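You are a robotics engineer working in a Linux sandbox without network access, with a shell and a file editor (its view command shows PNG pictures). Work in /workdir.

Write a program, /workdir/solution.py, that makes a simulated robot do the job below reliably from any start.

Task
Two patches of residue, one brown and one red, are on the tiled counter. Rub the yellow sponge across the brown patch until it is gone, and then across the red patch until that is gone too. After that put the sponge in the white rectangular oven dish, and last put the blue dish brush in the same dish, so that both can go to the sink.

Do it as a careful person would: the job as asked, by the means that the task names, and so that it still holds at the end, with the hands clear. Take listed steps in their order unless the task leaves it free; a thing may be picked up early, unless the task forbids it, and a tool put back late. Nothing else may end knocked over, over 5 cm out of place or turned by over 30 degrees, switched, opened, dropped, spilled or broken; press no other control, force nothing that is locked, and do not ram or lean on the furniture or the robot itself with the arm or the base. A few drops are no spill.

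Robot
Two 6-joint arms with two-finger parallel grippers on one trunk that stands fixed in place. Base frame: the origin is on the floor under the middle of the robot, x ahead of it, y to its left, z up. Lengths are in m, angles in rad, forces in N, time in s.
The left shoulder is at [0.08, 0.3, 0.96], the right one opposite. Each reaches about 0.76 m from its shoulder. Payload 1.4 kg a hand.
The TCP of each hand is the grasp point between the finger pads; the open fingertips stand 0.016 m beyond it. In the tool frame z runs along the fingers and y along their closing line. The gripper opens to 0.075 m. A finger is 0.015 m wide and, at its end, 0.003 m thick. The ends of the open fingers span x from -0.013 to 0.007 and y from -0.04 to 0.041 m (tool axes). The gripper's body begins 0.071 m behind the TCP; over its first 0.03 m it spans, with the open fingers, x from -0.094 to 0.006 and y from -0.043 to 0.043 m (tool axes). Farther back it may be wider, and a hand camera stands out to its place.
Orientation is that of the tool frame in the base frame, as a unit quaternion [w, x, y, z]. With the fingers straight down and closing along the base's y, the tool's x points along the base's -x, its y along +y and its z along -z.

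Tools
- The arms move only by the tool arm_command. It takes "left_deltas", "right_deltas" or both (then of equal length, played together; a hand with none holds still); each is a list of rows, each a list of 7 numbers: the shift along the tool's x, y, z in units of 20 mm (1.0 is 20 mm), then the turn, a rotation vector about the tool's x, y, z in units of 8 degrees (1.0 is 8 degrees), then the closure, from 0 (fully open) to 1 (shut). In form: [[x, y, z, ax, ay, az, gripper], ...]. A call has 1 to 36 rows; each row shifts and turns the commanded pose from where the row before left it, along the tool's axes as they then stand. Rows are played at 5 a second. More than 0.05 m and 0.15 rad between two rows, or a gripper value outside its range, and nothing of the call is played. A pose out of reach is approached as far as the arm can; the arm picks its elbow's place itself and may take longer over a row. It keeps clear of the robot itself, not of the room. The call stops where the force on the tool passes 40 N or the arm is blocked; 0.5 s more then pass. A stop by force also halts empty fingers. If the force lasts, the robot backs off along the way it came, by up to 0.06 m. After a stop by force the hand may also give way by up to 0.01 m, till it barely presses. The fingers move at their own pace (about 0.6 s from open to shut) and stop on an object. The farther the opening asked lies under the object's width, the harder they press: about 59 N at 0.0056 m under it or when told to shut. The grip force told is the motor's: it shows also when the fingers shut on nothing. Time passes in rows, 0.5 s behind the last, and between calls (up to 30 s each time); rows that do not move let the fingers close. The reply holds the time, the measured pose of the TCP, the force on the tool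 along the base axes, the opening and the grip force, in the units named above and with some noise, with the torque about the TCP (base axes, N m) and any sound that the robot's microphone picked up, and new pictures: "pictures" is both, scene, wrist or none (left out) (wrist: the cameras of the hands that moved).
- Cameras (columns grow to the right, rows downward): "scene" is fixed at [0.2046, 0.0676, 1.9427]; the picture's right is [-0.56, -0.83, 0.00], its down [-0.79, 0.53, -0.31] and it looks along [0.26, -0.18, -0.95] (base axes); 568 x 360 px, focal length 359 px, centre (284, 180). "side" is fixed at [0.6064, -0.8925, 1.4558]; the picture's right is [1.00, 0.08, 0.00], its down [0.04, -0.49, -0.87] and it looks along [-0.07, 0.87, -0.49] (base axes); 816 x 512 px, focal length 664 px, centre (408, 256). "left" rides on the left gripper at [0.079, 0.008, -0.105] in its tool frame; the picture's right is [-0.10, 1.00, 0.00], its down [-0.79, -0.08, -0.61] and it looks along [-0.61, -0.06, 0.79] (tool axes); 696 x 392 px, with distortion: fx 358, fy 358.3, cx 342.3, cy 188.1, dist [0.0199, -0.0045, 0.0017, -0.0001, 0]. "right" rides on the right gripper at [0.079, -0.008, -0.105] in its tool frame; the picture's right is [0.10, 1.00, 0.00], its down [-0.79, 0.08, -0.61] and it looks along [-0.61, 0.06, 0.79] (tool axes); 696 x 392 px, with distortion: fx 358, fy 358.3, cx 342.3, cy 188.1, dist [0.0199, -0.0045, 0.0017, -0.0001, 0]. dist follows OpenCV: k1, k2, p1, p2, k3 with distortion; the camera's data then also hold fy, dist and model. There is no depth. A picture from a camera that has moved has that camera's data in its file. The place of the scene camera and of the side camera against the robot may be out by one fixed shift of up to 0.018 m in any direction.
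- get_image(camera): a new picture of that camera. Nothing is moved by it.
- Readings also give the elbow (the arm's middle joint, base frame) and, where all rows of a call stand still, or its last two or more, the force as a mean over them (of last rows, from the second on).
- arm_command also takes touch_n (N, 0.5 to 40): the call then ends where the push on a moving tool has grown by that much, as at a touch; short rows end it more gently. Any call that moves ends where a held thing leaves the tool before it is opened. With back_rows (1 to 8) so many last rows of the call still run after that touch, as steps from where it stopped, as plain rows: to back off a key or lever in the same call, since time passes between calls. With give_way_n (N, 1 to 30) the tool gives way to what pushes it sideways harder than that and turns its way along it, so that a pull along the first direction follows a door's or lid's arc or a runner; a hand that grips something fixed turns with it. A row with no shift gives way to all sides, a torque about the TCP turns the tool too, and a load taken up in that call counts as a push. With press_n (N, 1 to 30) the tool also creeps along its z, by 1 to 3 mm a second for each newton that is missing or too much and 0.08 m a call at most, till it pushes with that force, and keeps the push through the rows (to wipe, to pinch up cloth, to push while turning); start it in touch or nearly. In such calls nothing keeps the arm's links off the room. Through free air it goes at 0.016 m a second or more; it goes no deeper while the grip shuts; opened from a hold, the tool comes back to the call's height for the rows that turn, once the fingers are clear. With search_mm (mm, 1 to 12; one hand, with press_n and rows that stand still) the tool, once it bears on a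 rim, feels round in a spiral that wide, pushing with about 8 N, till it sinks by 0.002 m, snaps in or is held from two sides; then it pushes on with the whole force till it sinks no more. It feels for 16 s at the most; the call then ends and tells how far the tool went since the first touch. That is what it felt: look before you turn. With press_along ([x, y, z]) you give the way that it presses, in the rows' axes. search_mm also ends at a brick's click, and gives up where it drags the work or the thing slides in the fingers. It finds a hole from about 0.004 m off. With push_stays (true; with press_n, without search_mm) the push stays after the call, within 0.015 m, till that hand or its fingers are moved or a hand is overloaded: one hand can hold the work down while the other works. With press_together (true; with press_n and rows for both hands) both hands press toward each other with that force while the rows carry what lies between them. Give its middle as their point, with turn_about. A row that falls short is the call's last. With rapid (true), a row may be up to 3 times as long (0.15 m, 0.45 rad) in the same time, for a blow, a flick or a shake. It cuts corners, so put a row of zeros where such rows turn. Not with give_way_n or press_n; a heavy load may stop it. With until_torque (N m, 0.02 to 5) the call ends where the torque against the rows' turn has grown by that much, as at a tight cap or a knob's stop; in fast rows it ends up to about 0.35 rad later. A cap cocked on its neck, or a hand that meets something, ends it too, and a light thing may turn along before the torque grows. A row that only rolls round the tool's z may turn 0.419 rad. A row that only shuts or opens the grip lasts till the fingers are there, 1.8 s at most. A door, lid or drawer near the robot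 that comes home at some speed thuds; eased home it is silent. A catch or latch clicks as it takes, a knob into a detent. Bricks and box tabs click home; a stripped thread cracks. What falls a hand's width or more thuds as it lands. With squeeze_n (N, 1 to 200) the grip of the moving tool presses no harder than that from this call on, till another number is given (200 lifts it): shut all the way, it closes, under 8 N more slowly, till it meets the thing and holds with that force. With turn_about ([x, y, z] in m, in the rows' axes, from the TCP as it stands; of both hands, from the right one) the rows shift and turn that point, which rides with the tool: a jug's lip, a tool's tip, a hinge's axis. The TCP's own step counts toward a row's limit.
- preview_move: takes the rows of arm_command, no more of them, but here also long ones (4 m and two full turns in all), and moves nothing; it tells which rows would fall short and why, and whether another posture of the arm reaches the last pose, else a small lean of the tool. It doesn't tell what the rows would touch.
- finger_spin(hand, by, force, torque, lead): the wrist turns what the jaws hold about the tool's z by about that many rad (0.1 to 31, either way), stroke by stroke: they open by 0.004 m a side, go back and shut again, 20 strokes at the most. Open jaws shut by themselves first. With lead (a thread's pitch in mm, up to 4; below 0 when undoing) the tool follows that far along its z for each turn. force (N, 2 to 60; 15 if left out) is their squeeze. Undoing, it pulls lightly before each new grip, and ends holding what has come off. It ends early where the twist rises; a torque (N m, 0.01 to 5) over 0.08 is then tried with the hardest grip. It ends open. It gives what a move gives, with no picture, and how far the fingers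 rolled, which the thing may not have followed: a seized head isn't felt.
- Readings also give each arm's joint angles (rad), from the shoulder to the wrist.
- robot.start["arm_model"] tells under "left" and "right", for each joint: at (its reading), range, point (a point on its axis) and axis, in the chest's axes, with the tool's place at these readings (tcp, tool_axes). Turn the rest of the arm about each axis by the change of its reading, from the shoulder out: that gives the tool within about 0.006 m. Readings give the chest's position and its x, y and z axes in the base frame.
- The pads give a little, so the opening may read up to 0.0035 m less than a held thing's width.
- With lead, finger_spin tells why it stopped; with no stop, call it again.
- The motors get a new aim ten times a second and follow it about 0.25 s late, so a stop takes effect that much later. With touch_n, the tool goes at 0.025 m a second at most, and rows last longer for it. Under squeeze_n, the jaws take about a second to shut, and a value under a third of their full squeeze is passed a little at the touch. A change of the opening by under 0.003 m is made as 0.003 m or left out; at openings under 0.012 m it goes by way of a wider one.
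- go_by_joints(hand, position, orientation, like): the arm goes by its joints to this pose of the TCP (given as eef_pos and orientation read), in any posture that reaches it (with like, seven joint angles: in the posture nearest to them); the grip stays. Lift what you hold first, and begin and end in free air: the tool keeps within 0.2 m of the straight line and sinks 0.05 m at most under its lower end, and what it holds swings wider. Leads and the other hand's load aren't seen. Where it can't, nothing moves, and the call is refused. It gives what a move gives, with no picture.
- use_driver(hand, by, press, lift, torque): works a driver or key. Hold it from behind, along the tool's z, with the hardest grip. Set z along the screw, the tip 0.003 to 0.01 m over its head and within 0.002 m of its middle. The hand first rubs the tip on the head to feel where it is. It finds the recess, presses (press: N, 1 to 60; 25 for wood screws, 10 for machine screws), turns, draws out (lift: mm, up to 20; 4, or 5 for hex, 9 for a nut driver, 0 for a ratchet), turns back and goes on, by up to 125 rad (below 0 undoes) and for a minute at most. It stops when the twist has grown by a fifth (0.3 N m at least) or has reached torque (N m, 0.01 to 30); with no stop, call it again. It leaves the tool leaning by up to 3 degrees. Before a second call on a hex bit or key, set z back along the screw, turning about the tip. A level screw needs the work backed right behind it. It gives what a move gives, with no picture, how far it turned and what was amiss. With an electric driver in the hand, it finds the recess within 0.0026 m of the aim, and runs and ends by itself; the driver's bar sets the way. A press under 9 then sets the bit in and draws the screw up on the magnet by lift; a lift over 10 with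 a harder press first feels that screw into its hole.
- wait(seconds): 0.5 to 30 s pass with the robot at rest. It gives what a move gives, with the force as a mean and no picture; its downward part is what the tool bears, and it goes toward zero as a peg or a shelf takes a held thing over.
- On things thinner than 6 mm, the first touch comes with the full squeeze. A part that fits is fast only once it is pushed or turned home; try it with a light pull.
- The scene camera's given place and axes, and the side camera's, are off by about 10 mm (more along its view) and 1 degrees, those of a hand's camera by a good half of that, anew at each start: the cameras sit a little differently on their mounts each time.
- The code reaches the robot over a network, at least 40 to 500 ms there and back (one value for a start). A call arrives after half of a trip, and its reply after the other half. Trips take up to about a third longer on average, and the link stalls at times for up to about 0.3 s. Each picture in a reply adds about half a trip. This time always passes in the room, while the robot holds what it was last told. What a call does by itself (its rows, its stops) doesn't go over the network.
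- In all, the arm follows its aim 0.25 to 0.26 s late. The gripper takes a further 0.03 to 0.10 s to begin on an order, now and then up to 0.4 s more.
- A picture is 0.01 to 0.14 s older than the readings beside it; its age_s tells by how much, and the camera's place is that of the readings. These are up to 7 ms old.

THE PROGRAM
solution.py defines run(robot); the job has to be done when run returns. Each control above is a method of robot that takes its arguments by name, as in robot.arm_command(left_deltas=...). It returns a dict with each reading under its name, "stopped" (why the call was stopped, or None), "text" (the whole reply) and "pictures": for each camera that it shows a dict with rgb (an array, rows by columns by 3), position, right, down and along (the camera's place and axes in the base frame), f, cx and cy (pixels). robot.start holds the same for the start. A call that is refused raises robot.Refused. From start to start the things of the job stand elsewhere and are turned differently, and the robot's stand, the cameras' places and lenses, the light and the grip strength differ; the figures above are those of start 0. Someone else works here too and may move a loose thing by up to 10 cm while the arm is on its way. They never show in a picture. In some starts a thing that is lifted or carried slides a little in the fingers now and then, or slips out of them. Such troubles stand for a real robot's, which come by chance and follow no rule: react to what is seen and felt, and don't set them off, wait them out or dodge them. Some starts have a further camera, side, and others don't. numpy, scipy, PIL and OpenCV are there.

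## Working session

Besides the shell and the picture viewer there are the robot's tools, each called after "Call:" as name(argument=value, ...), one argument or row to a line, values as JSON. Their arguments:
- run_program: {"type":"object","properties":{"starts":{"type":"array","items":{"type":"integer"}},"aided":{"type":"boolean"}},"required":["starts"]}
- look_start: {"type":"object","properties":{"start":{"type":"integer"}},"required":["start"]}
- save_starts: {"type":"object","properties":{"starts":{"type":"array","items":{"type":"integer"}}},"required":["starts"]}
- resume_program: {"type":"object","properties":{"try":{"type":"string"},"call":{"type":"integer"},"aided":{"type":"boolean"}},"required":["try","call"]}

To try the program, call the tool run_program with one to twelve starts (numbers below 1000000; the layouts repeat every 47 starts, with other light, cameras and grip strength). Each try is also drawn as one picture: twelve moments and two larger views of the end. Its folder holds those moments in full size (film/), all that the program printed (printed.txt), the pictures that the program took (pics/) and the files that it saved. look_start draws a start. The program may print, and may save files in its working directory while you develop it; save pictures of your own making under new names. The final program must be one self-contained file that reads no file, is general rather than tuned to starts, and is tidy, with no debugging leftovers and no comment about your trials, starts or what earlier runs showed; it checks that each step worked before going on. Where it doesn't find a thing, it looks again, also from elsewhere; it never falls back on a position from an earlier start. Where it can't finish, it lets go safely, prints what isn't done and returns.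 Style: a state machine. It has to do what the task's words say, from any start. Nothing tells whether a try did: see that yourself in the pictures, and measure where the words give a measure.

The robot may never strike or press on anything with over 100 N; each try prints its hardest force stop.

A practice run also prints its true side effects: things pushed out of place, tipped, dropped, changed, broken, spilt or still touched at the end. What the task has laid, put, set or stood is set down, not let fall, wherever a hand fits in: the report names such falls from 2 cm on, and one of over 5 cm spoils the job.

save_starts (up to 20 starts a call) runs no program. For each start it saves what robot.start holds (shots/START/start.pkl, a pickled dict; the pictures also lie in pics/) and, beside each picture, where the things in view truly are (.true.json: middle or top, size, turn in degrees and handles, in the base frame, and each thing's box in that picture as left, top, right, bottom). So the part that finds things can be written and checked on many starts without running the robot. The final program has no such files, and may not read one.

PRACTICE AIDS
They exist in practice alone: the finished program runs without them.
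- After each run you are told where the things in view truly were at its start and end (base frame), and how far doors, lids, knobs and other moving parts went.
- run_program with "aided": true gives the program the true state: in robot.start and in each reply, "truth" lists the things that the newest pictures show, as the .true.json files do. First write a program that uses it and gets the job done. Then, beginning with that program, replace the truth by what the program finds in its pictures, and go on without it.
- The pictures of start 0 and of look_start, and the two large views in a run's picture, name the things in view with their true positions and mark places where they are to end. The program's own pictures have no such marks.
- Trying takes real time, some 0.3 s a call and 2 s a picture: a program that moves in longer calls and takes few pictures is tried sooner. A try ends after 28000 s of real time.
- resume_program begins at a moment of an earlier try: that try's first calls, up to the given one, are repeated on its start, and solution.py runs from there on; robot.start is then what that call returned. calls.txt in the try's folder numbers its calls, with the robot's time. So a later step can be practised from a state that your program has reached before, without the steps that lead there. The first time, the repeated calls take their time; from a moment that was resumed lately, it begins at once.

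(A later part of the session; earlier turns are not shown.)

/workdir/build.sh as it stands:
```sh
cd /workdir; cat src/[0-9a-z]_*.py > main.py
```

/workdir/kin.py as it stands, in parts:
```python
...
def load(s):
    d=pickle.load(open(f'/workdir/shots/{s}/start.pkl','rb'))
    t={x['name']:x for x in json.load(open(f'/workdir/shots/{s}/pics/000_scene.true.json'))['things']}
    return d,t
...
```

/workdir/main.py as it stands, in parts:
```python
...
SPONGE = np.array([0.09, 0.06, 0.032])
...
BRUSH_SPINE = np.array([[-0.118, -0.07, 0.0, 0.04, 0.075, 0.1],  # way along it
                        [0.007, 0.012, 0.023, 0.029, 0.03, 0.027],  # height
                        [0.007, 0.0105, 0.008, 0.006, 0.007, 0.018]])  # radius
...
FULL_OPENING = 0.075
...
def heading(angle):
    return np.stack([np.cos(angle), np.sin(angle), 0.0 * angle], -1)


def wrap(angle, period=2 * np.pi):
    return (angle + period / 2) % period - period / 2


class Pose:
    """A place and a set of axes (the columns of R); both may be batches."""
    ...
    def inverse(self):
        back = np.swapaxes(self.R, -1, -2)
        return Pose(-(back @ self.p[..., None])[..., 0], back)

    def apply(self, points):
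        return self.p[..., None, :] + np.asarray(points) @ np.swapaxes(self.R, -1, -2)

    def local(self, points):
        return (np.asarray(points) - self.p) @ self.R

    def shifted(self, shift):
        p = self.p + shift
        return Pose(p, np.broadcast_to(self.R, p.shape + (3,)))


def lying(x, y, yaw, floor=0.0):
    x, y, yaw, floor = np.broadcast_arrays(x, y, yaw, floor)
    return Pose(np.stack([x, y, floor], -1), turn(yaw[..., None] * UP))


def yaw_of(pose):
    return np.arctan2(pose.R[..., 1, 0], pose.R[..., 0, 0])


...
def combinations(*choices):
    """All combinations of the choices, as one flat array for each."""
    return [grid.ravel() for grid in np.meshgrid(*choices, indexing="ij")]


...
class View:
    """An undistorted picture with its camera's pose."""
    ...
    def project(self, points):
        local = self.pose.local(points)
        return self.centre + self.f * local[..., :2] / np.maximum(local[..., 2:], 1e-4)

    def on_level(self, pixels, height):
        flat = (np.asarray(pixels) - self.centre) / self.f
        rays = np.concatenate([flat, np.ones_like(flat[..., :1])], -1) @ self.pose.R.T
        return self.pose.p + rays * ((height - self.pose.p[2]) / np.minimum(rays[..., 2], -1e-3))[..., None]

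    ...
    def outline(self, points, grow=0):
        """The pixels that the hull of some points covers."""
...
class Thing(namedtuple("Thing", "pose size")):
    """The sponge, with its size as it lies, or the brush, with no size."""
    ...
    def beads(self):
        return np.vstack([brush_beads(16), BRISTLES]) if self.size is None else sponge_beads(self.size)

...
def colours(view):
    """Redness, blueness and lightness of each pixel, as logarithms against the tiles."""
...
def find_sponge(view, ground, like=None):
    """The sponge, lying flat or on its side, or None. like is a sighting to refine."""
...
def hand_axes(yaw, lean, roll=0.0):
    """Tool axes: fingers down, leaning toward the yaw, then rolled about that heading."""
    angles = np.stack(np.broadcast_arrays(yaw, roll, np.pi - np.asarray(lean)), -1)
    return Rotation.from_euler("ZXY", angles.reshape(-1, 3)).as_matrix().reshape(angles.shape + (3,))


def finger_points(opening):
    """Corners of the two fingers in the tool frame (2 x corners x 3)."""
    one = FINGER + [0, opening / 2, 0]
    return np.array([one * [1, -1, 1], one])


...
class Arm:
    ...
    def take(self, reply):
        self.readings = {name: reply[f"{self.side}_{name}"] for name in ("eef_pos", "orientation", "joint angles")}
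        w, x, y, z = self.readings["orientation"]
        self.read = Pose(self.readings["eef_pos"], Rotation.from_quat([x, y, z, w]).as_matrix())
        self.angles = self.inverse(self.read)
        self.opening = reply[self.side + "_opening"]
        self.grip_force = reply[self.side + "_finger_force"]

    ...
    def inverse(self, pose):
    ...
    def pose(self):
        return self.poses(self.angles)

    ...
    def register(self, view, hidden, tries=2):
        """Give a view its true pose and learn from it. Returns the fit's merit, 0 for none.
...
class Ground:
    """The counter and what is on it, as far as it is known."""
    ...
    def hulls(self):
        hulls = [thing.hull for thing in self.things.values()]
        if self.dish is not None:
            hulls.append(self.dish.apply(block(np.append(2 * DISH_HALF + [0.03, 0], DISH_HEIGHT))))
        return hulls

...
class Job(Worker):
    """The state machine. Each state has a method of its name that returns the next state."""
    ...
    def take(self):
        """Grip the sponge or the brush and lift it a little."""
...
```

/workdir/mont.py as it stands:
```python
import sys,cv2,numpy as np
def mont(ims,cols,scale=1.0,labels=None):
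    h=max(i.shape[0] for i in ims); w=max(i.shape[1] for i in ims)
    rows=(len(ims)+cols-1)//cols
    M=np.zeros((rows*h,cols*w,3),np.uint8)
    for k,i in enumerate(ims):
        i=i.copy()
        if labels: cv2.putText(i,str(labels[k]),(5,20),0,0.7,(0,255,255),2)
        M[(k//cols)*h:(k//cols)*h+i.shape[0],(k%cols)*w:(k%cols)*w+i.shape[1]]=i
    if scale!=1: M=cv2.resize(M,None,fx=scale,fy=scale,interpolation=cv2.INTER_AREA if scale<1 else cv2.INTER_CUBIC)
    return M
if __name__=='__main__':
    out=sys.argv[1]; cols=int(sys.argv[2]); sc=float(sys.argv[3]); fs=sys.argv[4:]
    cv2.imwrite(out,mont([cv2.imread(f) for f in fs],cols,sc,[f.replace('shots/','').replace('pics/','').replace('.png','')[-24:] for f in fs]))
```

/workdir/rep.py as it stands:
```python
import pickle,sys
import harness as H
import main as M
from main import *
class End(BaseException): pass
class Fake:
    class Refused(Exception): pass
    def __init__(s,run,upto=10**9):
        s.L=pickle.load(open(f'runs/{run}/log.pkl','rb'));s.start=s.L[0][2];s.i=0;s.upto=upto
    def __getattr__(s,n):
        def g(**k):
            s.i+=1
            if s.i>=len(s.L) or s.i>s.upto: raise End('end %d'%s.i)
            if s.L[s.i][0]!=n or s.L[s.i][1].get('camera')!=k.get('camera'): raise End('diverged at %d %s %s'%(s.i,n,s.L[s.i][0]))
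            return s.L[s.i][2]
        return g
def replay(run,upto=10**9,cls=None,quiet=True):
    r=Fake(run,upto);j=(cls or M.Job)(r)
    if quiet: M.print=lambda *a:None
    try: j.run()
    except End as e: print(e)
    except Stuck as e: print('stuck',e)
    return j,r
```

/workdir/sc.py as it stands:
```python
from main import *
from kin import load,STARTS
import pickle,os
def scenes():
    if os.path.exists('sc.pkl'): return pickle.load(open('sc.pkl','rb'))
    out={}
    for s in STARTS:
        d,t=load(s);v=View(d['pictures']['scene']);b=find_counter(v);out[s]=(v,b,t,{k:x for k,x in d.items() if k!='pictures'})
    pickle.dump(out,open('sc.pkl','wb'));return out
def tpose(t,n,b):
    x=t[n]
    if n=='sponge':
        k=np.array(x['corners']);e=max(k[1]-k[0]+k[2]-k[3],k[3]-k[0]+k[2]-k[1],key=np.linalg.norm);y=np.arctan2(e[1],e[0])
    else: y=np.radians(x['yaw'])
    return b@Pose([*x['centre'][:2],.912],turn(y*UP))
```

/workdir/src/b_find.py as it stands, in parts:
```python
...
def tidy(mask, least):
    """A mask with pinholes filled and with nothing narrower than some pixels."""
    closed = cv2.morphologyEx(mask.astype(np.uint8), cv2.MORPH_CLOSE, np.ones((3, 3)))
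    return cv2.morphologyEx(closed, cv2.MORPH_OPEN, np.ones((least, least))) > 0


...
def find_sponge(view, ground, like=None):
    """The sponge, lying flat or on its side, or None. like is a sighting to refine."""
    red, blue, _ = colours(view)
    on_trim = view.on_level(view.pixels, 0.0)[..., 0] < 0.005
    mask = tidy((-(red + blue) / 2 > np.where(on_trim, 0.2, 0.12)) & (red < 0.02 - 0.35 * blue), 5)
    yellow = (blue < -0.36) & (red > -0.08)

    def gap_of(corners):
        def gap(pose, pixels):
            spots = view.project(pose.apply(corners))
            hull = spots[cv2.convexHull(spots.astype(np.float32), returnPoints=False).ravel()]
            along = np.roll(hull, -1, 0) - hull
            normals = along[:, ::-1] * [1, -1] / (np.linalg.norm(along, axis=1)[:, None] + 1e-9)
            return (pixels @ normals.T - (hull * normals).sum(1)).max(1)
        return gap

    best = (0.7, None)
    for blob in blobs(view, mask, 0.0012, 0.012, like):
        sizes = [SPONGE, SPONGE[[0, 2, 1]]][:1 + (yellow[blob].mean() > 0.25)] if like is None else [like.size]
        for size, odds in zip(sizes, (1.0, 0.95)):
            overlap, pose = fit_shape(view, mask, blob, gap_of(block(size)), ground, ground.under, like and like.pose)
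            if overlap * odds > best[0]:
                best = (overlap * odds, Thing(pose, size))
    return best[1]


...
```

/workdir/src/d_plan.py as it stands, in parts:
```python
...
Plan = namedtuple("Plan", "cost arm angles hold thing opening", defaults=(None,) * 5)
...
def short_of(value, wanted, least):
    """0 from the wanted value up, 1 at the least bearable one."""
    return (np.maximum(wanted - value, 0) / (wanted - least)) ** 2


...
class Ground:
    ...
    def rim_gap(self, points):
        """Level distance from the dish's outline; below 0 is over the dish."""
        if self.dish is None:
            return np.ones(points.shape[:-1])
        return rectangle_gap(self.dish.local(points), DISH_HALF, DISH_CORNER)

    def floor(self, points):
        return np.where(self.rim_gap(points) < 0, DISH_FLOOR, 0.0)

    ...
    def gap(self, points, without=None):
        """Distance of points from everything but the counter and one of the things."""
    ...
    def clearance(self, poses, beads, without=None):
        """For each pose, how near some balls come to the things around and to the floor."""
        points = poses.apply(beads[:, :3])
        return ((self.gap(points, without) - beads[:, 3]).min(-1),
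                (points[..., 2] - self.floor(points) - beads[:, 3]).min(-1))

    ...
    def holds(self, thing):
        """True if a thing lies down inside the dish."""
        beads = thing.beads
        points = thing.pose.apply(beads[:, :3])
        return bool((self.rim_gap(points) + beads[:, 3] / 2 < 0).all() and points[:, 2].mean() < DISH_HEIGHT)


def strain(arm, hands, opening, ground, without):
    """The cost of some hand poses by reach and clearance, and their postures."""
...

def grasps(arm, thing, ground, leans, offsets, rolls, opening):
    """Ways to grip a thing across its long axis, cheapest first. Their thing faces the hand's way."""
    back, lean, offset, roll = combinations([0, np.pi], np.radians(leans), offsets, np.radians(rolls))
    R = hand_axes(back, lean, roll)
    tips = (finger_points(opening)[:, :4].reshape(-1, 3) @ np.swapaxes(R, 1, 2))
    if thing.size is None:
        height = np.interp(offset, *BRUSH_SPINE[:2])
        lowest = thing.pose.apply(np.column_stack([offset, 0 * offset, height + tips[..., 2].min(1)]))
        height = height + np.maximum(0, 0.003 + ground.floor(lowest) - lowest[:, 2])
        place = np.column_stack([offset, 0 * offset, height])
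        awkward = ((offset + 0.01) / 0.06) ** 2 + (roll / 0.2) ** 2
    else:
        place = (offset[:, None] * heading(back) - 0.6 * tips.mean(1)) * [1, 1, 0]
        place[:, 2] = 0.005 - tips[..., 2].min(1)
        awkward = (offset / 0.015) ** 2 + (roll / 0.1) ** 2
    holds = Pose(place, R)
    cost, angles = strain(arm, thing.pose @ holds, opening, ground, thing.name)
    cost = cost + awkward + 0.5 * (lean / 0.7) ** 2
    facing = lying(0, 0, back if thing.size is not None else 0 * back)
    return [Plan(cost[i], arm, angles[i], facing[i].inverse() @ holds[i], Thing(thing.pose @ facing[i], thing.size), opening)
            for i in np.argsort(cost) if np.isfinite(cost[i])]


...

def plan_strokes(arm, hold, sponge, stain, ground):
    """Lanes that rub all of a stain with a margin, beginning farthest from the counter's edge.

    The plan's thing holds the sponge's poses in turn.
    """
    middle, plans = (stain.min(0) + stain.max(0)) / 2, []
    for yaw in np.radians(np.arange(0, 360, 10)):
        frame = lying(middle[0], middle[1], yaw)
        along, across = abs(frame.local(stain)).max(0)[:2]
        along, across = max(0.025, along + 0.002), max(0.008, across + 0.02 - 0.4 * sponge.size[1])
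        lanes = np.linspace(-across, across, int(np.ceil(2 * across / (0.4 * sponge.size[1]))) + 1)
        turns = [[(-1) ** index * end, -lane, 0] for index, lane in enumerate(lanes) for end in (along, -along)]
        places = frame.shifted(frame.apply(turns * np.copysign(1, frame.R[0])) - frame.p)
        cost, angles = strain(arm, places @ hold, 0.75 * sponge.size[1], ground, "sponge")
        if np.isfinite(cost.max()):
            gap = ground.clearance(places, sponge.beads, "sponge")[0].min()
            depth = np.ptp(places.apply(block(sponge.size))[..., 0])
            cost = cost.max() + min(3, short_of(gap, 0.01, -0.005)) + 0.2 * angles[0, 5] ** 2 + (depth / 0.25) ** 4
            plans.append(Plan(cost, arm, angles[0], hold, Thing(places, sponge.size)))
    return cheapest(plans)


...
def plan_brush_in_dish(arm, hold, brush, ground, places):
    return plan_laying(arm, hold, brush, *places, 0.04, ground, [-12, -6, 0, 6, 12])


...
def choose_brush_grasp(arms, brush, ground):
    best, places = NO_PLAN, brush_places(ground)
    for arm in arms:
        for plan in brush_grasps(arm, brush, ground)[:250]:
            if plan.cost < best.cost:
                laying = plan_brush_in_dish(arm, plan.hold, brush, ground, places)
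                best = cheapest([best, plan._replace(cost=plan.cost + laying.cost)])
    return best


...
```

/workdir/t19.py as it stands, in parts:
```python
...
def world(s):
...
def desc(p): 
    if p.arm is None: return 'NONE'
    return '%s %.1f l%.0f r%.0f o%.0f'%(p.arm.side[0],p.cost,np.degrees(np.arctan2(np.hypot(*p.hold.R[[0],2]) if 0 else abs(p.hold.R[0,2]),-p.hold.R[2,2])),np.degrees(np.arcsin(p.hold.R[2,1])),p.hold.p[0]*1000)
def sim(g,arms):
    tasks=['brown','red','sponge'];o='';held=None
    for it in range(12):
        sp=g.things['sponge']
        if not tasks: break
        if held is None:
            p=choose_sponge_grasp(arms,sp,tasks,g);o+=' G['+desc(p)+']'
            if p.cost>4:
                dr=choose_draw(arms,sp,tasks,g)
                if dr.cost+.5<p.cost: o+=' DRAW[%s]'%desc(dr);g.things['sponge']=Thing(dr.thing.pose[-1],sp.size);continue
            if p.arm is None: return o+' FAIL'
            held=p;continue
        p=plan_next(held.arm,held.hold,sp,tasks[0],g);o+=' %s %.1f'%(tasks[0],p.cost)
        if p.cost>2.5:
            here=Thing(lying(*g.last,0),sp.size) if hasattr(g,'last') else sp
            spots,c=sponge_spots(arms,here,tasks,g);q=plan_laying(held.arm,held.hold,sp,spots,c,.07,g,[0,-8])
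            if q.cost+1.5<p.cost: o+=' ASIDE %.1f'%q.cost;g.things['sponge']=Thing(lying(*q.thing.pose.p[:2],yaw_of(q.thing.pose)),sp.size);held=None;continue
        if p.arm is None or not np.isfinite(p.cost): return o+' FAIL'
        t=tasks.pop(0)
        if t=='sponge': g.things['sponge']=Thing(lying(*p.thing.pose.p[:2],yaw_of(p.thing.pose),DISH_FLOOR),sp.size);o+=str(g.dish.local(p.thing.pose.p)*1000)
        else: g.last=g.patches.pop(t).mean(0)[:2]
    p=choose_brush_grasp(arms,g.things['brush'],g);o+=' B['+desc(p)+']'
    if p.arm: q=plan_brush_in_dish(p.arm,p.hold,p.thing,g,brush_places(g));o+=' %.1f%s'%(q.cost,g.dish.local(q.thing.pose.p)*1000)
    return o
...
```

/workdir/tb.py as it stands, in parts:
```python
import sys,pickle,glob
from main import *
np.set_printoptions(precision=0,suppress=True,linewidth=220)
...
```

View /workdir/v/m.png

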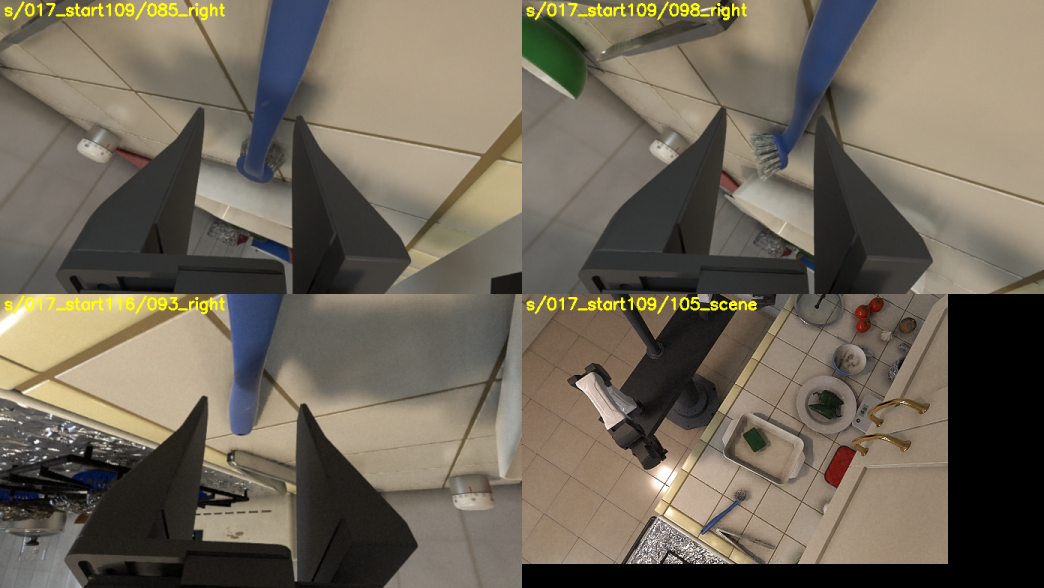

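```bash
cd /workdir; python tr.py 013 015 016 017 | sed -e 's/ | /\n    /g' | grep -v "ponge in hand" | awk 'BEGIN{ORS=""} /^0/{print "\n"} {print $0}' | sed -e 's/  */ /g' | cut -c1-260
```

```text
 59:brush in hand [ 28. 1. -23.] t0
015_start2 30:ponge MOVED [-16. 17. 0.] 71:brush in hand [-15. -1. 25.] t2 69:brush in hand [ 6. -7. -1.] t0 74:brush in hand [ 1. -9. -5.] t9 76:brush in hand [ 7. -1. -7.] t9 56:brush in hand [12. -4. 1.] t0
015_start21 30:ponge MOVED [-6. 0. 0.] 89:brush in hand [-36. 0. 53.] t0 66:brush in hand [-32. 0. 29.] t3 67:brush in hand [-19. 1. 44.] t4 68:brush in hand [-23. 2. 39.] t6
016_start51 28:ponge MOVED [-12. 18. 0.] 76:brush in hand [10. -0. 4.] t1 78:brush in hand [12. -6. 7.] t10
016_start55 30:ponge MOVED [-6. -2. 0.] 75:brush in hand [-45. -0. 53.] t0 77:brush in hand [-38. -6. 54.] t7 64:brush MOVED [-16. -19. 0.] 65:brush MOVED [-19. -21. 0.] 66:brush MOVED [-29. -27. 0.] 74:brush in hand [ 7. -2. 0.] t4 76:brush MOVED [48. 17. 0.]
016_start60 30:ponge MOVED [-15. 2. 0.] 71:brush MOVED [48. 30. 0.] 73:brush MOVED [9. 5. 0.] 80:brush in hand [10. 2. -4.] t0 56:brush in hand [-6. -4. 1.] t0 58:brush in hand [ 8. -12. -6.] t13
016_start64 30:ponge MOVED [-29. 26. 0.] 75:brush in hand [-27. -2. 43.] t2 69:brush in hand [-43. -3. 15.] t0
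016_start89 28:ponge MOVED [-6. 1. 0.] 70:brush MOVED [-74. 23. 0.] 80:brush in hand [-44. 2. 21.] t1 55:brush in hand [11. 2. 1.] t0
017_start95 21:brush MOVED [-65. -9. 0.] 68:brush in hand [-9. -3. 16.] t4 68:brush in hand [-23. 2. 15.] t2 71:brush in hand [-39. 3. 11.] t0 71:brush in hand [-20. -52. 56.] t142 72:brush in hand [-15. -54. 64.] t142 73:brush in hand [ 2. -37. 98.] t142 82:b
017_start112 28:ponge MOVED [-12. 17. 1.] 77:brush in hand [-15. -0. 9.] t1 68:brush in hand [-51. -0. 26.] t0 70:brush in hand [-19. 0. 14.] t2 72:brush in hand [-16. -2. 23.] t3 79:brush in hand [-23. -1. 29.] t3 81:brush in hand [-13. -1. 47.] t7 83:brush M
017_start119 30:ponge MOVED [-6. -3. 0.] 94:brush MOVED [-49. -27. 0.] 105:brush in hand [-51. -1. 40.] t0
```

```bash
cd /workdir; python - <<'E'
import re
s=open('src/d_plan.py').read()
old=s[s.index("def grasps(arm"):s.index("def plan_strokes")]
new='''def tip_offsets(R, opening):
    """Where the fingertips' corners lie from the TCP, for some tool axes."""
    return finger_points(opening)[:, :4].reshape(-1, 3) @ np.swapaxes(R, -1, -2)


def grasps(arm, thing, ground, holds, awkward, facing, opening):
    """Plans for those of some holds that the arm can take, cheapest first."""
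    cost, angles = strain(arm, thing.pose @ holds, opening, ground, thing.name)
    cost = cost + awkward
    return [Plan(cost[i], arm, angles[i], facing[i].inverse() @ holds[i], Thing(thing.pose @ facing[i], thing.size), opening)
            for i in np.argsort(cost) if np.isfinite(cost[i])]


def sponge_grasps(arm, sponge, ground):
    """Ways to grip the sponge by its long sides. Their sponge faces the hand's way."""
    back, lean, offset, roll = combinations([0, np.pi], np.radians(np.arange(0, 50, 3)), [0, -0.01], [-0.07, 0, 0.07])
    R, opening = hand_axes(back, lean, roll), min(FULL_OPENING, sponge.size[1] + 0.025)
    tips = tip_offsets(R, opening)
    place = (offset[:, None] * heading(back) - 0.6 * tips.mean(1)) * [1, 1, 0]
    place[:, 2] = 0.005 - tips[..., 2].min(1)
    awkward = (offset / 0.015) ** 2 + (roll / 0.1) ** 2 + 0.5 * (lean / 0.7) ** 2
    return grasps(arm, sponge, ground, Pose(place, R), awkward, lying(0, 0, back), opening)


def brush_grasps(arm, brush, ground):
    """Ways to grip the brush across its handle. A round handle springs out of a shallow pinch."""
    back, lean, offset, roll = combinations([0, np.pi], np.radians(np.arange(0, 52, 3)), np.arange(-0.085, 0.07, 0.015),
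                                            np.radians(np.arange(-24, 25, 8)))
    R = hand_axes(back, lean, roll)
    spine = np.column_stack([offset, 0 * offset, np.interp(offset, *BRUSH_SPINE[:2])])
    tips = brush.pose.apply(spine[:, None] + tip_offsets(R, 0.018))
    depth = np.minimum((tips[..., 2] - ground.floor(tips)).min(1) / -R[:, 2, 2] - 0.001, 0.016)
    awkward = ((offset - 0.005) / 0.06) ** 2 + (roll / 0.18) ** 2 + 0.5 * (lean / 0.7) ** 2 + short_of(depth, 0.004, -0.004)
    return grasps(arm, brush, ground, Pose(spine + depth[:, None] * R[..., 2], R), awkward, lying(0, 0, 0 * back), 0.048)


'''
s=s.replace(old,new)
open('src/d_plan.py','w').write(s)
E
sh build.sh
cat > t24.py <<'E'
from t19 import *
import pickle,os
def prepared(s):
    g,arms,note=world(s);sim(g,arms);return g,arms
if __name__=='__main__':
  out={}
  for s in map(int,sys.argv[2:]):
    g,arms=prepared(s);b=g.things['brush'];rng=np.random.default_rng(s);o=[];res=[]
    for k in range(13):
        for _ in range(50):
            a=rng.uniform(0,2*np.pi);d=rng.uniform(.05,.1)*(k>0)
            P=lying(*(b.pose.p+d*heading(a))[:2],yaw_of(b.pose)+rng.uniform(-.2,.2)*(k>0));t=Thing(P,None);pts=P.apply(t.beads[:,:3])
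            if k==0 or (pts[:,0].min()>-.02 and (g.gap(pts,'brush')-t.beads[:,3]).min()>.005 and (g.rim_gap(pts)>0).all()): break
        g.things['brush']=t;p=choose_brush_grasp(arms,t,g);o.append('%.0f'%p.cost if k else desc(p));res.append((P,p.cost))
    g.things['brush']=b;out[s]=res
    print(s,(b.pose.p*1000)[:2],'%.0f'%np.degrees(yaw_of(b.pose)),' '.join(o),flush=True)
  pickle.dump(out,open(sys.argv[1],'wb'))
E
(python t24.py a.pkl $(seq 0 2 46) > o1.txt 2>&1 &) ; timeout 570 python t24.py b.pkl $(seq 1 2 46) > o2.txt 2>&1; sleep 5; sort -n o1.txt o2.txt
```

```text
0 [ 220. -310.] -11 r 0.6 l39 r0 o27 4 1 4 1 4 1 3 1 1 2 4 2
1 [ 216. -237.] 174 r 1.6 l27 r0 o59 2 3 8 3 3 1 2 10 9 4 2 2
2 [ 205. -272.] -166 r 1.0 l27 r0 o44 2 1 1 1 1 1 1 1 1 1 1 1
3 [  51. -317.] 132 r 1.4 l30 r0 o58 2 1 1 1 1 5 1 1 1 5 1 1
4 [ 169. -432.] -174 r 0.2 l18 r0 o3 0 0 1 0 0 0 0 2 0 0 1 0
5 [ 119. -324.] 93 r 1.4 l24 r8 o17 1 inf 1 4 1 1 inf 1 1 4 1 1
6 [ 172. -392.] 170 r 0.1 l12 r0 o-11 0 0 0 0 0 0 0 0 0 0 0 0
7 [ 242. -267.] -23 r 0.9 l39 r0 o10 3 0 0 0 7 3 0 1 8 0 1 0
8 [ 196. -301.] -17 r 2.2 l39 r0 o-41 2 2 2 2 2 7 3 2 2 2 2 6
9 [ 197. -303.] 173 r 1.2 l24 r-0 o45 1 2 2 1 1 2 2 2 1 2 4 1
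10 [ 169. -293.] -162 r 1.4 l33 r0 o57 1 1 1 1 1 1 1 1 1 1 1 1
11 [ 182. -254.] 7 r 0.5 l36 r0 o26 1 1 1 1 1 1 1 1 1 1 1 1
12 [ 107. -244.] -15 r 0.5 l39 r0 o27 1 1 3 1 1 1 1 2 1 1 1 1
13 [  69. -286.] -148 r 0.3 l24 r-0 o-11 0 0 0 0 0 0 1 0 0 0 0 0
14 [  91. -457.] 86 r 0.1 l12 r0 o-11 0 0 0 0 0 0 0 0 0 0 0 0
15 [ 139. -331.] 67 r 4.5 l31 r-16 o-26 8 7 inf 3 11 3 inf 8 4 11 inf 24
16 [ 149. -273.] -149 r 1.1 l27 r0 o44 2 2 2 2 2 4 1 1 3 3 1 1
17 [  72. -308.] 165 r 2.0 l42 r0 o54 2 2 2 2 2 2 2 2 2 2 2 2
18 [ 230. -279.] 153 r 0.4 l24 r-0 o17 0 1 3 0 0 1 0 1 1 0 0 2
19 [  65. -312.] -47 r 1.9 l30 r0 o-41 2 2 2 2 2 2 2 2 3 2 2 2
20 [ 122. -330.] -71 r 0.5 l39 r0 o27 1 1 2 1 1 1 1 1 1 3 2 3
21 [ 225. -287.] 178 r 6.0 l48 r8 o38 3 5 2 8 2 4 2 5 3 3 4 4
22 [  60. -309.] 146 r 1.4 l24 r-0 o60 1 1 1 1 2 1 1 1 1 1 1 2
23 [ 205. -291.] 176 r 1.1 l24 r-0 o45 3 2 2 1 3 2 4 5 3 1 4 2
24 [ 118. -347.] -110 r 3.0 l40 r16 o25 1 6 7 6 2 1 1 12 7 inf 6 6
25 [ 193. -262.] 165 r 1.5 l36 r0 o56 13 1 1 inf 2 2 1 2 1 4 1 3
26 [ 143. -342.] -73 r 0.2 l27 r0 o8 0 0 3 1 1 0 0 0 0 3 0 0
27 [  96. -265.] -156 r 0.5 l24 r-0 o17 0 0 0 0 0 0 1 1 0 0 1 0
28 [ 224. -280.] -173 r 1.2 l27 r0 o59 2 3 2 2 1 1 1 2 2 1 3 1
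29 [ 157. -315.] -175 r 1.0 l27 r0 o44 1 1 1 1 1 1 1 1 1 1 1 1
30 [ 159. -293.] 173 r 1.6 l33 r0 o57 2 2 2 2 2 2 2 3 5 2 4 2
31 [  95. -321.] 122 r 1.1 l24 r-0 o45 2 1 2 3 1 2 1 1 2 1 1 1
32 [ 141. -286.] 22 r 0.3 l27 r0 o8 2 1 1 1 1 2 2 1 1 0 2 1
33 [ 110. -244.] 164 r 0.6 l24 r-0 o31 1 1 1 1 1 1 1 1 1 1 1 1
34 [  60. -307.] -27 r 0.5 l39 r0 o27 1 1 2 1 1 1 1 1 1 1 1 1
35 [ 169. -265.] 158 r 0.7 l24 r-0 o31 3 2 4 2 2 3 1 2 2 1 2 2
36 [ 236. -289.] 17 r 1.3 l42 r0 o11 0 0 2 0 1 1 0 0 0 1 3 0
37 [ 111. -364.] -58 r 0.5 l36 r0 o26 0 1 1 0 0 1 0 0 0 1 0 1
38 [  95. -349.] 68 r 0.5 l39 r0 o27 1 1 1 1 1 1 3 2 1 1 1 1
39 [  84. -321.] 17 r 0.4 l33 r0 o25 0 0 0 0 0 0 0 0 0 0 0 0
40 [ 146. -242.] -179 r 1.4 l30 r0 o58 3 1 1 1 1 1 1 1 1 1 1 2
41 [ 188. -288.] 17 r 0.2 l21 r0 o7 1 0 0 1 0 0 1 0 1 1 1 0
43 [ 166. -270.] -154 r 0.2 l21 r0 o-11 1 0 1 1 1 0 0 0 0 0 1 0
45 [ 147. -264.] 174 r 2.0 l39 r0 o55 2 2 2 2 2 2 2 2 2 5 23 3
```

```bash
cd /workdir; tail -4 o1.txt; python - <<'E'
s=open('src/d_plan.py').read()
old=s[s.index("def brush_grasps(arm"):s.index("def plan_strokes")]
new='''def brush_grasps(arm, brush, ground):
    """Ways to grip the brush across its handle, with the fingertips well under it.

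    A round handle springs out of a shallow pinch. Jaws that shut askew turn the brush square to them.
    """
    back, skew, lean, offset, roll = combinations([0, np.pi], np.radians([-28, -14, 0, 14, 28]), np.radians(np.arange(0, 52, 3)),
                                                  np.arange(-0.085, 0.07, 0.015), np.radians(np.arange(-16, 17, 8)))
    R = hand_axes(back + skew, lean, roll)
    spine = np.column_stack([offset, 0 * offset, np.interp(offset, *BRUSH_SPINE[:2])])
    tips = brush.pose.apply(spine[:, None] + tip_offsets(R, 0.018))
    depth = np.minimum((tips[..., 2] - ground.floor(tips)).min(1) / -R[:, 2, 2] - 0.001, 0.016)
    swung = brush.pose @ lying(offset, 0, skew) @ lying(-offset, 0, 0)
    swing_gap = ground.clearance(swung, brush.beads[[0, 8, 15]], "brush")[0]
    awkward = (((offset - 0.005) / 0.06) ** 2 + (roll / 0.18) ** 2 + 0.5 * (lean / 0.7) ** 2 + short_of(depth, 0.004, -0.004)
               + (skew != 0) * (0.7 + (skew / 0.35) ** 2 + short_of(swing_gap, 0.012, 0.006)))
    return grasps(arm, brush, ground, Pose(spine + depth[:, None] * R[..., 2], R), awkward, lying(0, 0, 0 * back), 0.048)


def squared(hold):
    """A hold on the brush, once the shut jaws have turned that square to them."""
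    spine = hold.p - hold.R[:, 2] * (hold.p[2] - np.interp(hold.p[0], *BRUSH_SPINE[:2])) / hold.R[2, 2]
    skew = np.arctan(-hold.R[0, 1] / hold.R[1, 1])
    return lying(spine[0], 0, -skew) @ hold.shifted(spine * [-1, 0, 0])


'''
s=s.replace(old,new)
s=s.replace("laying = plan_brush_in_dish(arm, plan.hold, brush, ground, places)","laying = plan_brush_in_dish(arm, squared(plan.hold), brush, ground, places)")
open('src/d_plan.py','w').write(s)
s=open('t19.py').read()
s=s.replace("p.hold.p[0]*1000)\ndef sim","p.hold.p[0]*1000)+' s%.0f'%np.degrees(np.arctan(-p.hold.R[0,1]/p.hold.R[1,1]))\ndef sim")
s=s.replace("np.arctan2(np.hypot(*p.hold.R[[0],2]) if 0 else abs(p.hold.R[0,2]),-p.hold.R[2,2])","np.arctan2(abs(p.hold.R[2,0]),-p.hold.R[2,2])")
s=s.replace("plan_brush_in_dish(p.arm,p.hold,p.thing","plan_brush_in_dish(p.arm,squared(p.hold),p.thing")
open('t19.py','w').write(s)
E
sh build.sh
(python t24.py a.pkl 1 5 7 15 21 44 > o1.txt 2>&1 &) ; timeout 570 python t24.py b.pkl 24 25 45 8 3 46 > o2.txt 2>&1; sleep 15; sort -n o1.txt o2.txt
```

```text
40 [ 146. -242.] -179 r 1.4 l30 r0 o58 3 1 1 1 1 1 1 1 1 1 1 2
42 [ 150. -351.] 81 r 1.9 l24 r8 o31 1 3 2 1 3 2 3 2 1 1 1 3
44 [ 123. -385.] 173 r 0.1 l6 r0 o4 0 0 1 0 0 0 0 0 0 1 0 0
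46 [ 189. -294.] 165 r 0.2 l15 r0 o4 0 0 0 0 0 0 0 0 0 0 0 0
1 [ 216. -237.] 174 r 1.6 l27 r0 o59 s-0 2 3 6 3 3 1 2 8 9 3 2 2
3 [  51. -317.] 132 r 1.4 l30 r0 o58 s-0 2 1 1 1 1 6 1 1 1 5 1 1
5 [ 119. -324.] 93 r 1.4 l24 r8 o17 s-0 1 6 1 4 1 1 6 1 1 4 1 1
7 [ 242. -267.] -23 r 0.9 l39 r0 o10 s-0 3 0 0 0 5 3 0 1 5 0 1 0
8 [ 196. -301.] -17 r 2.2 l39 r0 o-41 s-0 2 2 2 2 2 5 3 2 2 2 2 6
15 [ 139. -331.] 67 r 3.5 l48 r-8 o28 s-14 5 4 11 3 6 3 8 5 4 6 7 7
21 [ 225. -287.] 178 r 6.0 l48 r8 o38 s-0 3 4 2 5 2 4 2 4 3 3 4 4
24 [ 118. -347.] -110 r 2.4 l39 r8 o25 s14 1 4 5 4 2 1 1 6 4 6 4 4
25 [ 193. -262.] 165 r 1.5 l36 r0 o56 s-0 9 1 1 7 2 2 1 2 1 4 1 3
44 [ 123. -385.] 173 r 0.1 l6 r0 o4 s-0 0 0 1 0 0 0 0 0 0 1 0 0
45 [ 147. -264.] 174 r 2.0 l39 r0 o55 s-0 2 2 2 2 2 2 2 2 2 5 16 3
46 [ 189. -294.] 165 r 0.2 l15 r0 o4 s-0 0 0 0 0 0 0 0 0 0 0 0 0
```

```bash
cd /workdir; grep -n "close\|TAKE\|\[r\|\[l\|DRAW\|grip" runs/017_start119/notes.txt | head -40; grep -n "close\|TAKE\|\[r\|\[l\|DRAW\|grip" runs/017_start116/notes.txt | head -14; python tb.py 017_start119 s right 30 48
```

```text
11: 24  47.0 [l 2.2 l36 r0 o6]
13: 24  47.0 DRAW
14: 27  56.2  close [157. 119.   0.] -154 -> [158. 117.   0.] -149
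21: 33  68.2 [l 2.4 l48 r-4 o-7]
23: 33  68.2 TAKE
24: 36  76.3  close [153. 116.   0.] 1 -> [128. 112.   0.] -9
25: 36  76.3 TAKE: the sponge isn't where it was
32: 39  82.3 [l 2.5 l48 r-4 o-7]
34: 39  82.3 TAKE
35: 42  90.3  close [153. 116.   0.] 1 -> [116. 114.   0.] 4
37: 45  92.9  close [116. 114.   0.] 4 -> [150. 117.   0.] 1
39: 48  98.2  grip 0.0446 4.2
42: 52 113.8  grip 0.0446 4.8
48: 59 129.9  grip 0.0446 4.2
54: 66 147.2  grip 0.0446 5.1
60: 73 166.9  grip 0.0446 4.2
66: 80 186.8  grip 0.0446 4.9
78: 92 210.0 [r 2.2 l33 r0 o65]
80: 92 210.0 TAKE
81: 95 217.6  close [ 192. -262.    0.] 165 -> None
82: 95 217.6 TAKE: the brush isn't where it was
89: 98 222.9 [r 2.2 l33 r0 o65]
91: 98 222.9 TAKE
92:101 230.2  close [ 137. -290.    0.] 165 -> [ 137. -291.    0.] 165
94:103 231.9  close [ 137. -291.    0.] 165 -> [ 137. -292.    0.] 165
96:106 236.9  grip 0.0182 55.3
11: 24  45.5 [l 3.4 l45 r-4 o-7]
13: 24  45.5 TAKE
14: 27  54.1  close [156. 174.   0.] 19 -> [156. 173.   0.] 17
16: 31  57.8  close [156. 173.   0.] 17 -> [119. 161.   0.] 1
17: 31  57.8 TAKE: the sponge isn't where it was
24: 34  64.0 [l 3.4 l45 r-4 o-7]
26: 34  64.0 TAKE
27: 37  71.8  close [156. 174.   0.] 18 -> [156. 173.   0.] 17
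29: 40  74.5  close [156. 173.   0.] 17 -> [156. 172.   0.] 15
31: 43  79.5  grip 0.0438 6.0
34: 47  95.0  grip 0.0439 6.3
40: 54 110.5  grip 0.0439 5.7
46: 61 127.4  grip 0.0439 6.6
58: 72 148.3 [r 1.2 l27 r0 o35]
30 arm_c 61.8 [ 281. -383. 1033.] 0.0751 0.0 (array([634., 105., 928.]), array([-145.,  578.,  140.]), None, None, 0.944)
31 arm_c 63.3 [ 281. -383. 1033.] 0.0751 0.1 (array([634., 105., 928.]), array([-145.,  578.,  140.]), None, None, 0.944)
32 arm_c 68.2 [ 281. -383. 1033.] 0.0751 0.0 (array([634., 105., 928.]), array([-144.,  578.,  139.]), None, None, 0.944)
33 get_i 68.2 [ 281. -383. 1033.] 0.0751 0.0 (array([634., 105., 928.]), array([-144.,  578.,  139.]), None, None, 0.944)
34 arm_c 71.5 [ 281. -384. 1033.] 0.0751 0.1 (array([634., 105., 928.]), array([-144.,  578.,  139.]), None, None, 0.944)
35 arm_c 76.3 [ 281. -384. 1033.] 0.0751 0.0 (array([634., 105., 928.]), array([-144.,  578.,  139.]), None, None, 0.944)
36 get_i 76.3 [ 281. -384. 1033.] 0.0751 0.0 (array([634., 105., 928.]), array([-144.,  578.,  139.]), None, None, 0.944)
37 arm_c 77.6 [ 281. -383. 1033.] 0.0751 0.0 (array([634., 105., 928.]), array([-144.,  578.,  139.]), None, None, 0.944)
38 arm_c 82.3 [ 281. -384. 1033.] 0.0751 0.0 (array([634., 105., 928.]), array([-144.,  578.,  139.]), None, None, 0.944)
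39 get_i 82.3 [ 281. -384. 1033.] 0.0751 0.0 (array([634., 105., 928.]), array([-144.,  578.,  139.]), None, None, 0.944)
40 arm_c 85.4 [ 281. -384. 1033.] 0.0751 0.0 (array([634., 105., 928.]), array([-144.,  578.,  139.]), None, None, 0.944)
41 arm_c 90.3 [ 281. -384. 1033.] 0.0751 0.0 (array([634., 105., 928.]), array([-144.,  578.,  139.]), None, None, 0.944)
42 get_i 90.3 [ 281. -384. 1033.] 0.0751 0.0 (array([634., 105., 928.]), array([-144.,  578.,  139.]), None, None, 0.944)
43 arm_c 91.8 [ 281. -384. 1033.] 0.0751 0.2 (array([634., 105., 928.]), array([-144.,  578.,  139.]), None, None, 0.944)
44 arm_c 92.9 [ 281. -384. 1033.] 0.0751 0.0 (array([634., 105., 928.]), array([-144.,  578.,  139.]), None, None, 0.944)
45 get_i 92.9 [ 281. -384. 1033.] 0.0751 0.0 (array([634., 105., 928.]), array([-144.,  578.,  139.]), None, None, 0.944)
46 arm_c 94.7 [ 281. -384. 1033.] 0.0751 0.1 (array([634., 105., 928.]), array([-144.,  578.,  139.]), None, None, 0.944)
47 arm_c 96.4 [ 281. -384. 1033.] 0.0751 0.0 (array([636., 105., 928.]), array([-146.,  579.,  139.]), None, None, 0.945)
48 arm_c 98.2 [ 281. -384. 1033.] 0.0751 0.1 (array([636., 105., 949.]), array([-151.,  579.,  119.]), None, None, 0.966)
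```

```bash
cd /workdir; cat > t25.py <<'E'
# collect all wrist looks from the runs (with registered views) -> looks.pkl
import glob,pickle,sys,copy
import main as M
from main import *
from rep import Fake
from mont import mont
out=[]
def collect(run):
    L=pickle.load(open(run+'/log.pkl','rb'))
    r=Fake(run[5:]);j=M.Job(r);M.print=lambda *a:None
    # replay by hand: survey + calibration views, then every later wrist picture
    from rep import End
    class J(M.Job):
        def choose(s): raise End('x')
    j=J(r)
    try: j.run()
    except End: pass
    arms={a.side:a for a in j.arms};g=j.ground
    for i in range(r.i+1,len(L)):
        n,k,x=L[i]
        if 'left_eef_pos' in x:
            for a in j.all_arms: a.take(x)
        if n=='get_image' and k['camera'] in arms:
            a=arms[k['camera']]
            v=View(x['pictures'][a.side]);v.angles,v.opening=a.angles,a.opening
            name='sponge' if a.opening>.06 or a.opening<.04 else 'brush'
            if name!='sponge': continue
            t=[t for t in x['truth'] if t['name']=='sponge']
            if not t or a.pose.p[2]>.115: continue
            a.register(v,g.hulls());v.pixels=None
            out.append((run[5:],i,v,t[0],copy.deepcopy(g.dish),a.pose,j.base,g.things['sponge'],[t for t in L[0][2]['truth'] if t['name']=='sponge'][0]))
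for run in sorted(glob.glob('runs/01[67]_*'))[int(sys.argv[1])::2]:
    collect(run);print(run,len(out),flush=True)
pickle.dump(out,open('looks%s.pkl'%sys.argv[1],'wb'))
E
(python t25.py 0 > o1.txt 2>&1 &) ; timeout 560 python t25.py 1 > o2.txt 2>&1; sleep 10; tail -n2 o1.txt o2.txt; grep -n "def tpose" -A8 sc.py
```

```text
==> o1.txt <==
runs/017_start117 22
runs/017_start119 26

==> o2.txt <==
runs/017_start118 20
runs/017_start95 22
10:def tpose(t,n,b):
11-    x=t[n]
12-    if n=='sponge':
13-        k=np.array(x['corners']);e=max(k[1]-k[0]+k[2]-k[3],k[3]-k[0]+k[2]-k[1],key=np.linalg.norm);y=np.arctan2(e[1],e[0])
14-    else: y=np.radians(x['yaw'])
15-    return b@Pose([*x['centre'][:2],.912],turn(y*UP))
```

```bash
cd /workdir; cat > t26.py <<'E'
import pickle,sys
from main import *
from sc import tpose
from mont import mont
np.set_printoptions(precision=0,suppress=True,linewidth=200)
Ls=pickle.load(open('looks0.pkl','rb'))+pickle.load(open('looks1.pkl','rb'))
ims=[];lab=[]
for run,i,v,t,dish,hand,base,sp0,t0 in Ls:
    v.pixels=np.moveaxis(np.indices(v.usable.shape)[::-1],0,-1).astype(float)
    T=tpose({'sponge':t},'sponge',base);T0=tpose({'sponge':t0},'sponge',base);T=T.shifted(sp0.pose.p-T0.p)
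    T=lying(*T.p[:2],yaw_of(T))
    if (T.R[:,0]@hand.R[:,0])>0: T=T@lying(0,0,np.pi)
    g=Ground();g.dish=dish;like=Thing(T,SPONGE)
    s=find_sponge(v,g,like)
    lean=np.degrees(np.arccos(-hand.R[2,2]))
    e=None if s is None else np.append(T.local(s.pose.p)[:2]*1000,np.degrees(wrap(yaw_of(s.pose)-yaw_of(T))))
    bad=e is None or abs(e[1])>3 or abs(e[2])>4 or abs(e[0])>15
    if bad or '-a' in sys.argv:
        print(run,i,'lean %.0f z %.0f op %.0f'%(lean,hand.p[2]*1000,v.opening*1000),e)
    if bad:
        im=v.rgb[...,::-1].copy()
        for th,c in((like,(0,255,0)),(s,(0,0,255))):
            if th: cv2.polylines(im,[cv2.convexHull(v.project(th.hull).astype(np.int32))],True,c,1)
        ims.append(im);lab.append('%s %d'%(run[-8:],i))
print(len(Ls),len(ims))
if ims: cv2.imwrite('v/m.png',mont(ims[:12],3,.55,lab))
E
python t26.py
```

```text
016_start57 61 lean 44 z 71 op 75 [-5. -1. -8.]
017_start114 29 lean 47 z 63 op 75 [-10.  -6.  -8.]
017_start119 36 lean 51 z 75 op 75 [-54.  -1.   4.]
017_start119 42 lean 51 z 76 op 75 [-30.   1.   2.]
016_start86 27 lean 47 z 73 op 75 [-13.  -4.  -6.]
017_start116 31 lean 48 z 61 op 75 [-39.  -2. -16.]
48 6
```

View /workdir/v/m.png

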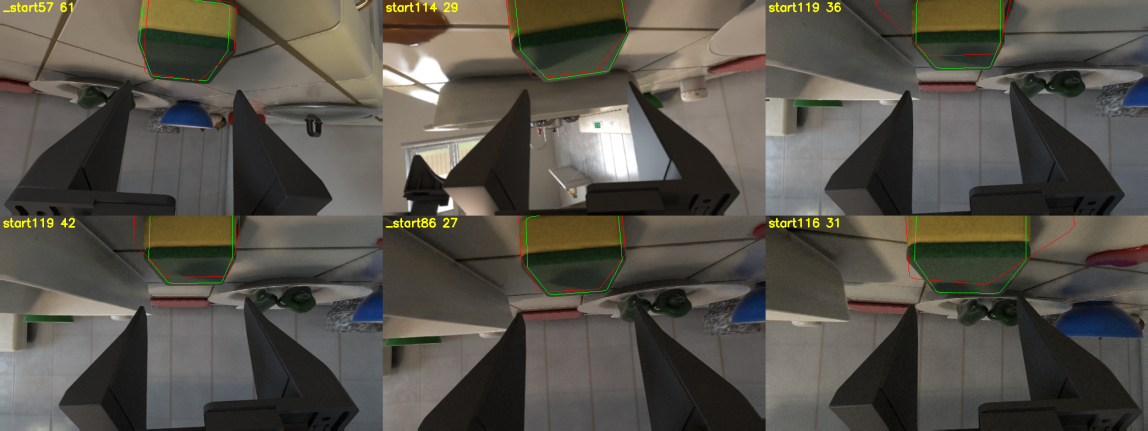

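```bash
cd /workdir; cat > t27.py <<'E'
import pickle,sys
from main import *
from mont import mont
Ls=pickle.load(open('looks0.pkl','rb'))+pickle.load(open('looks1.pkl','rb'))
ims=[]
for run,i,v,t,dish,hand,base,sp0,t0 in Ls:
    if (run[-3:],i) in (('119',36),('116',31),('114',29),('t86',27)):
        v.pixels=np.moveaxis(np.indices(v.usable.shape)[::-1],0,-1).astype(float)
        red,blue,light=colours(v);gr=-(red+blue)/2
        on_trim = v.on_level(v.pixels, 0.0)[..., 0] < 0.005
        a=np.dstack([gr>.06,gr>.12,(red < 0.02 - 0.35 * blue)&(gr>.06)]).astype(np.uint8)*200
        a[on_trim]//=2
        ims+=[a[:200,150:550],np.clip(np.dstack([gr]*3)*800+50,0,255).astype(np.uint8)[:200,150:550]]
cv2.imwrite('v/m.png',mont(ims,4,.7))
E
python t27.py
```

```text
(no output)
```

View /workdir/v/m.png

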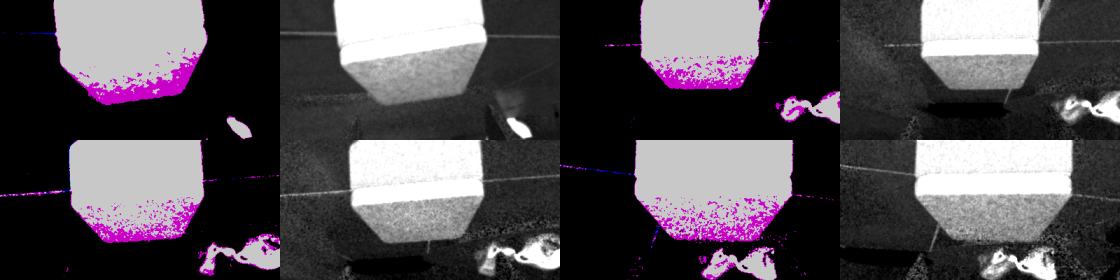

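```bash
cd /workdir; python - <<'E'
s=open('src/b_find.py').read()
s=s.replace('''    on_trim = view.on_level(view.pixels, 0.0)[..., 0] < 0.005
    mask = tidy((-(red + blue) / 2 > np.where(on_trim, 0.2, 0.12)) & (red < 0.02 - 0.35 * blue), 5)
''','''    on_trim = view.on_level(view.pixels, 0.0)[..., 0] < 0.005
    least = np.where(on_trim, 0.2, 0.12)
    if like is not None:
        least[view.outline(like.hull, 4) & ~on_trim] = 0.06  # seen at a slant, the top looks pale
    mask = tidy((-(red + blue) / 2 > least) & (red < 0.02 - 0.35 * blue), 5)
''')
open('src/b_find.py','w').write(s)
E
sh build.sh; python t26.py -a | awk '{print}' | sort -k4 -n | tail -30
```

```text
017_start106 29 lean 40 z 65 op 75 [-8. -0.  1.]
017_start113 29 lean 40 z 63 op 75 [-4. -2. -0.]
016_start55 27 lean 41 z 100 op 35 [-0. -3. -1.]
016_start56 27 lean 41 z 76 op 75 [-2. -2. -2.]
017_start110 27 lean 41 z 79 op 75 [-2. -1. -1.]
017_start95 27 lean 41 z 75 op 75 [-9.  0. -1.]
016_start86 30 lean 42 z 81 op 75 [-2. -3. -0.]
016_start89 34 lean 42 z 76 op 75 [-6.  0.  2.]
016_start51 34 lean 43 z 74 op 75 [-3. -1. -3.]
017_start110 31 lean 43 z 63 op 75 [-2. -2.  0.]
017_start95 29 lean 43 z 63 op 75 [-8. -0. -3.]
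016_start55 36 lean 44 z 77 op 75 [-4. -2.  2.]
016_start57 61 lean 44 z 71 op 75 [-2.  2. -2.]
016_start64 36 lean 44 z 77 op 75 [ 1. -1.  1.]
017_start112 34 lean 46 z 73 op 75 [-4. -3. -2.]
017_start112 36 lean 46 z 61 op 75 [-8. -1. -3.]
017_start114 27 lean 46 z 72 op 75 [-3. -0.  1.]
017_start117 27 lean 46 z 77 op 75 [-4. -3.  2.]
016_start86 27 lean 47 z 73 op 75 [-10.  -1.  -1.]
017_start114 29 lean 47 z 63 op 75 [-8. -2. -1.]
017_start116 27 lean 47 z 78 op 75 [-4.  1.  0.]
017_start116 37 lean 47 z 79 op 75 [-7. -1. -1.]
017_start117 31 lean 47 z 62 op 75 [-3. -2.  4.]
017_start116 31 lean 48 z 61 op 75 [-10.  -0.   1.]
017_start116 40 lean 48 z 65 op 75 [-8.  0.  2.]
016_start64 27 lean 49 z 95 op 35 [ 5.  2. -3.]
017_start119 27 lean 49 z 98 op 35 [ 1. -3.  6.]
017_start119 36 lean 51 z 75 op 75 [-12.  -1.  -2.]
017_start119 42 lean 51 z 76 op 75 [-13.  -0.  -1.]
017_start119 45 lean 52 z 64 op 75 [-2.  0. -1.]
```

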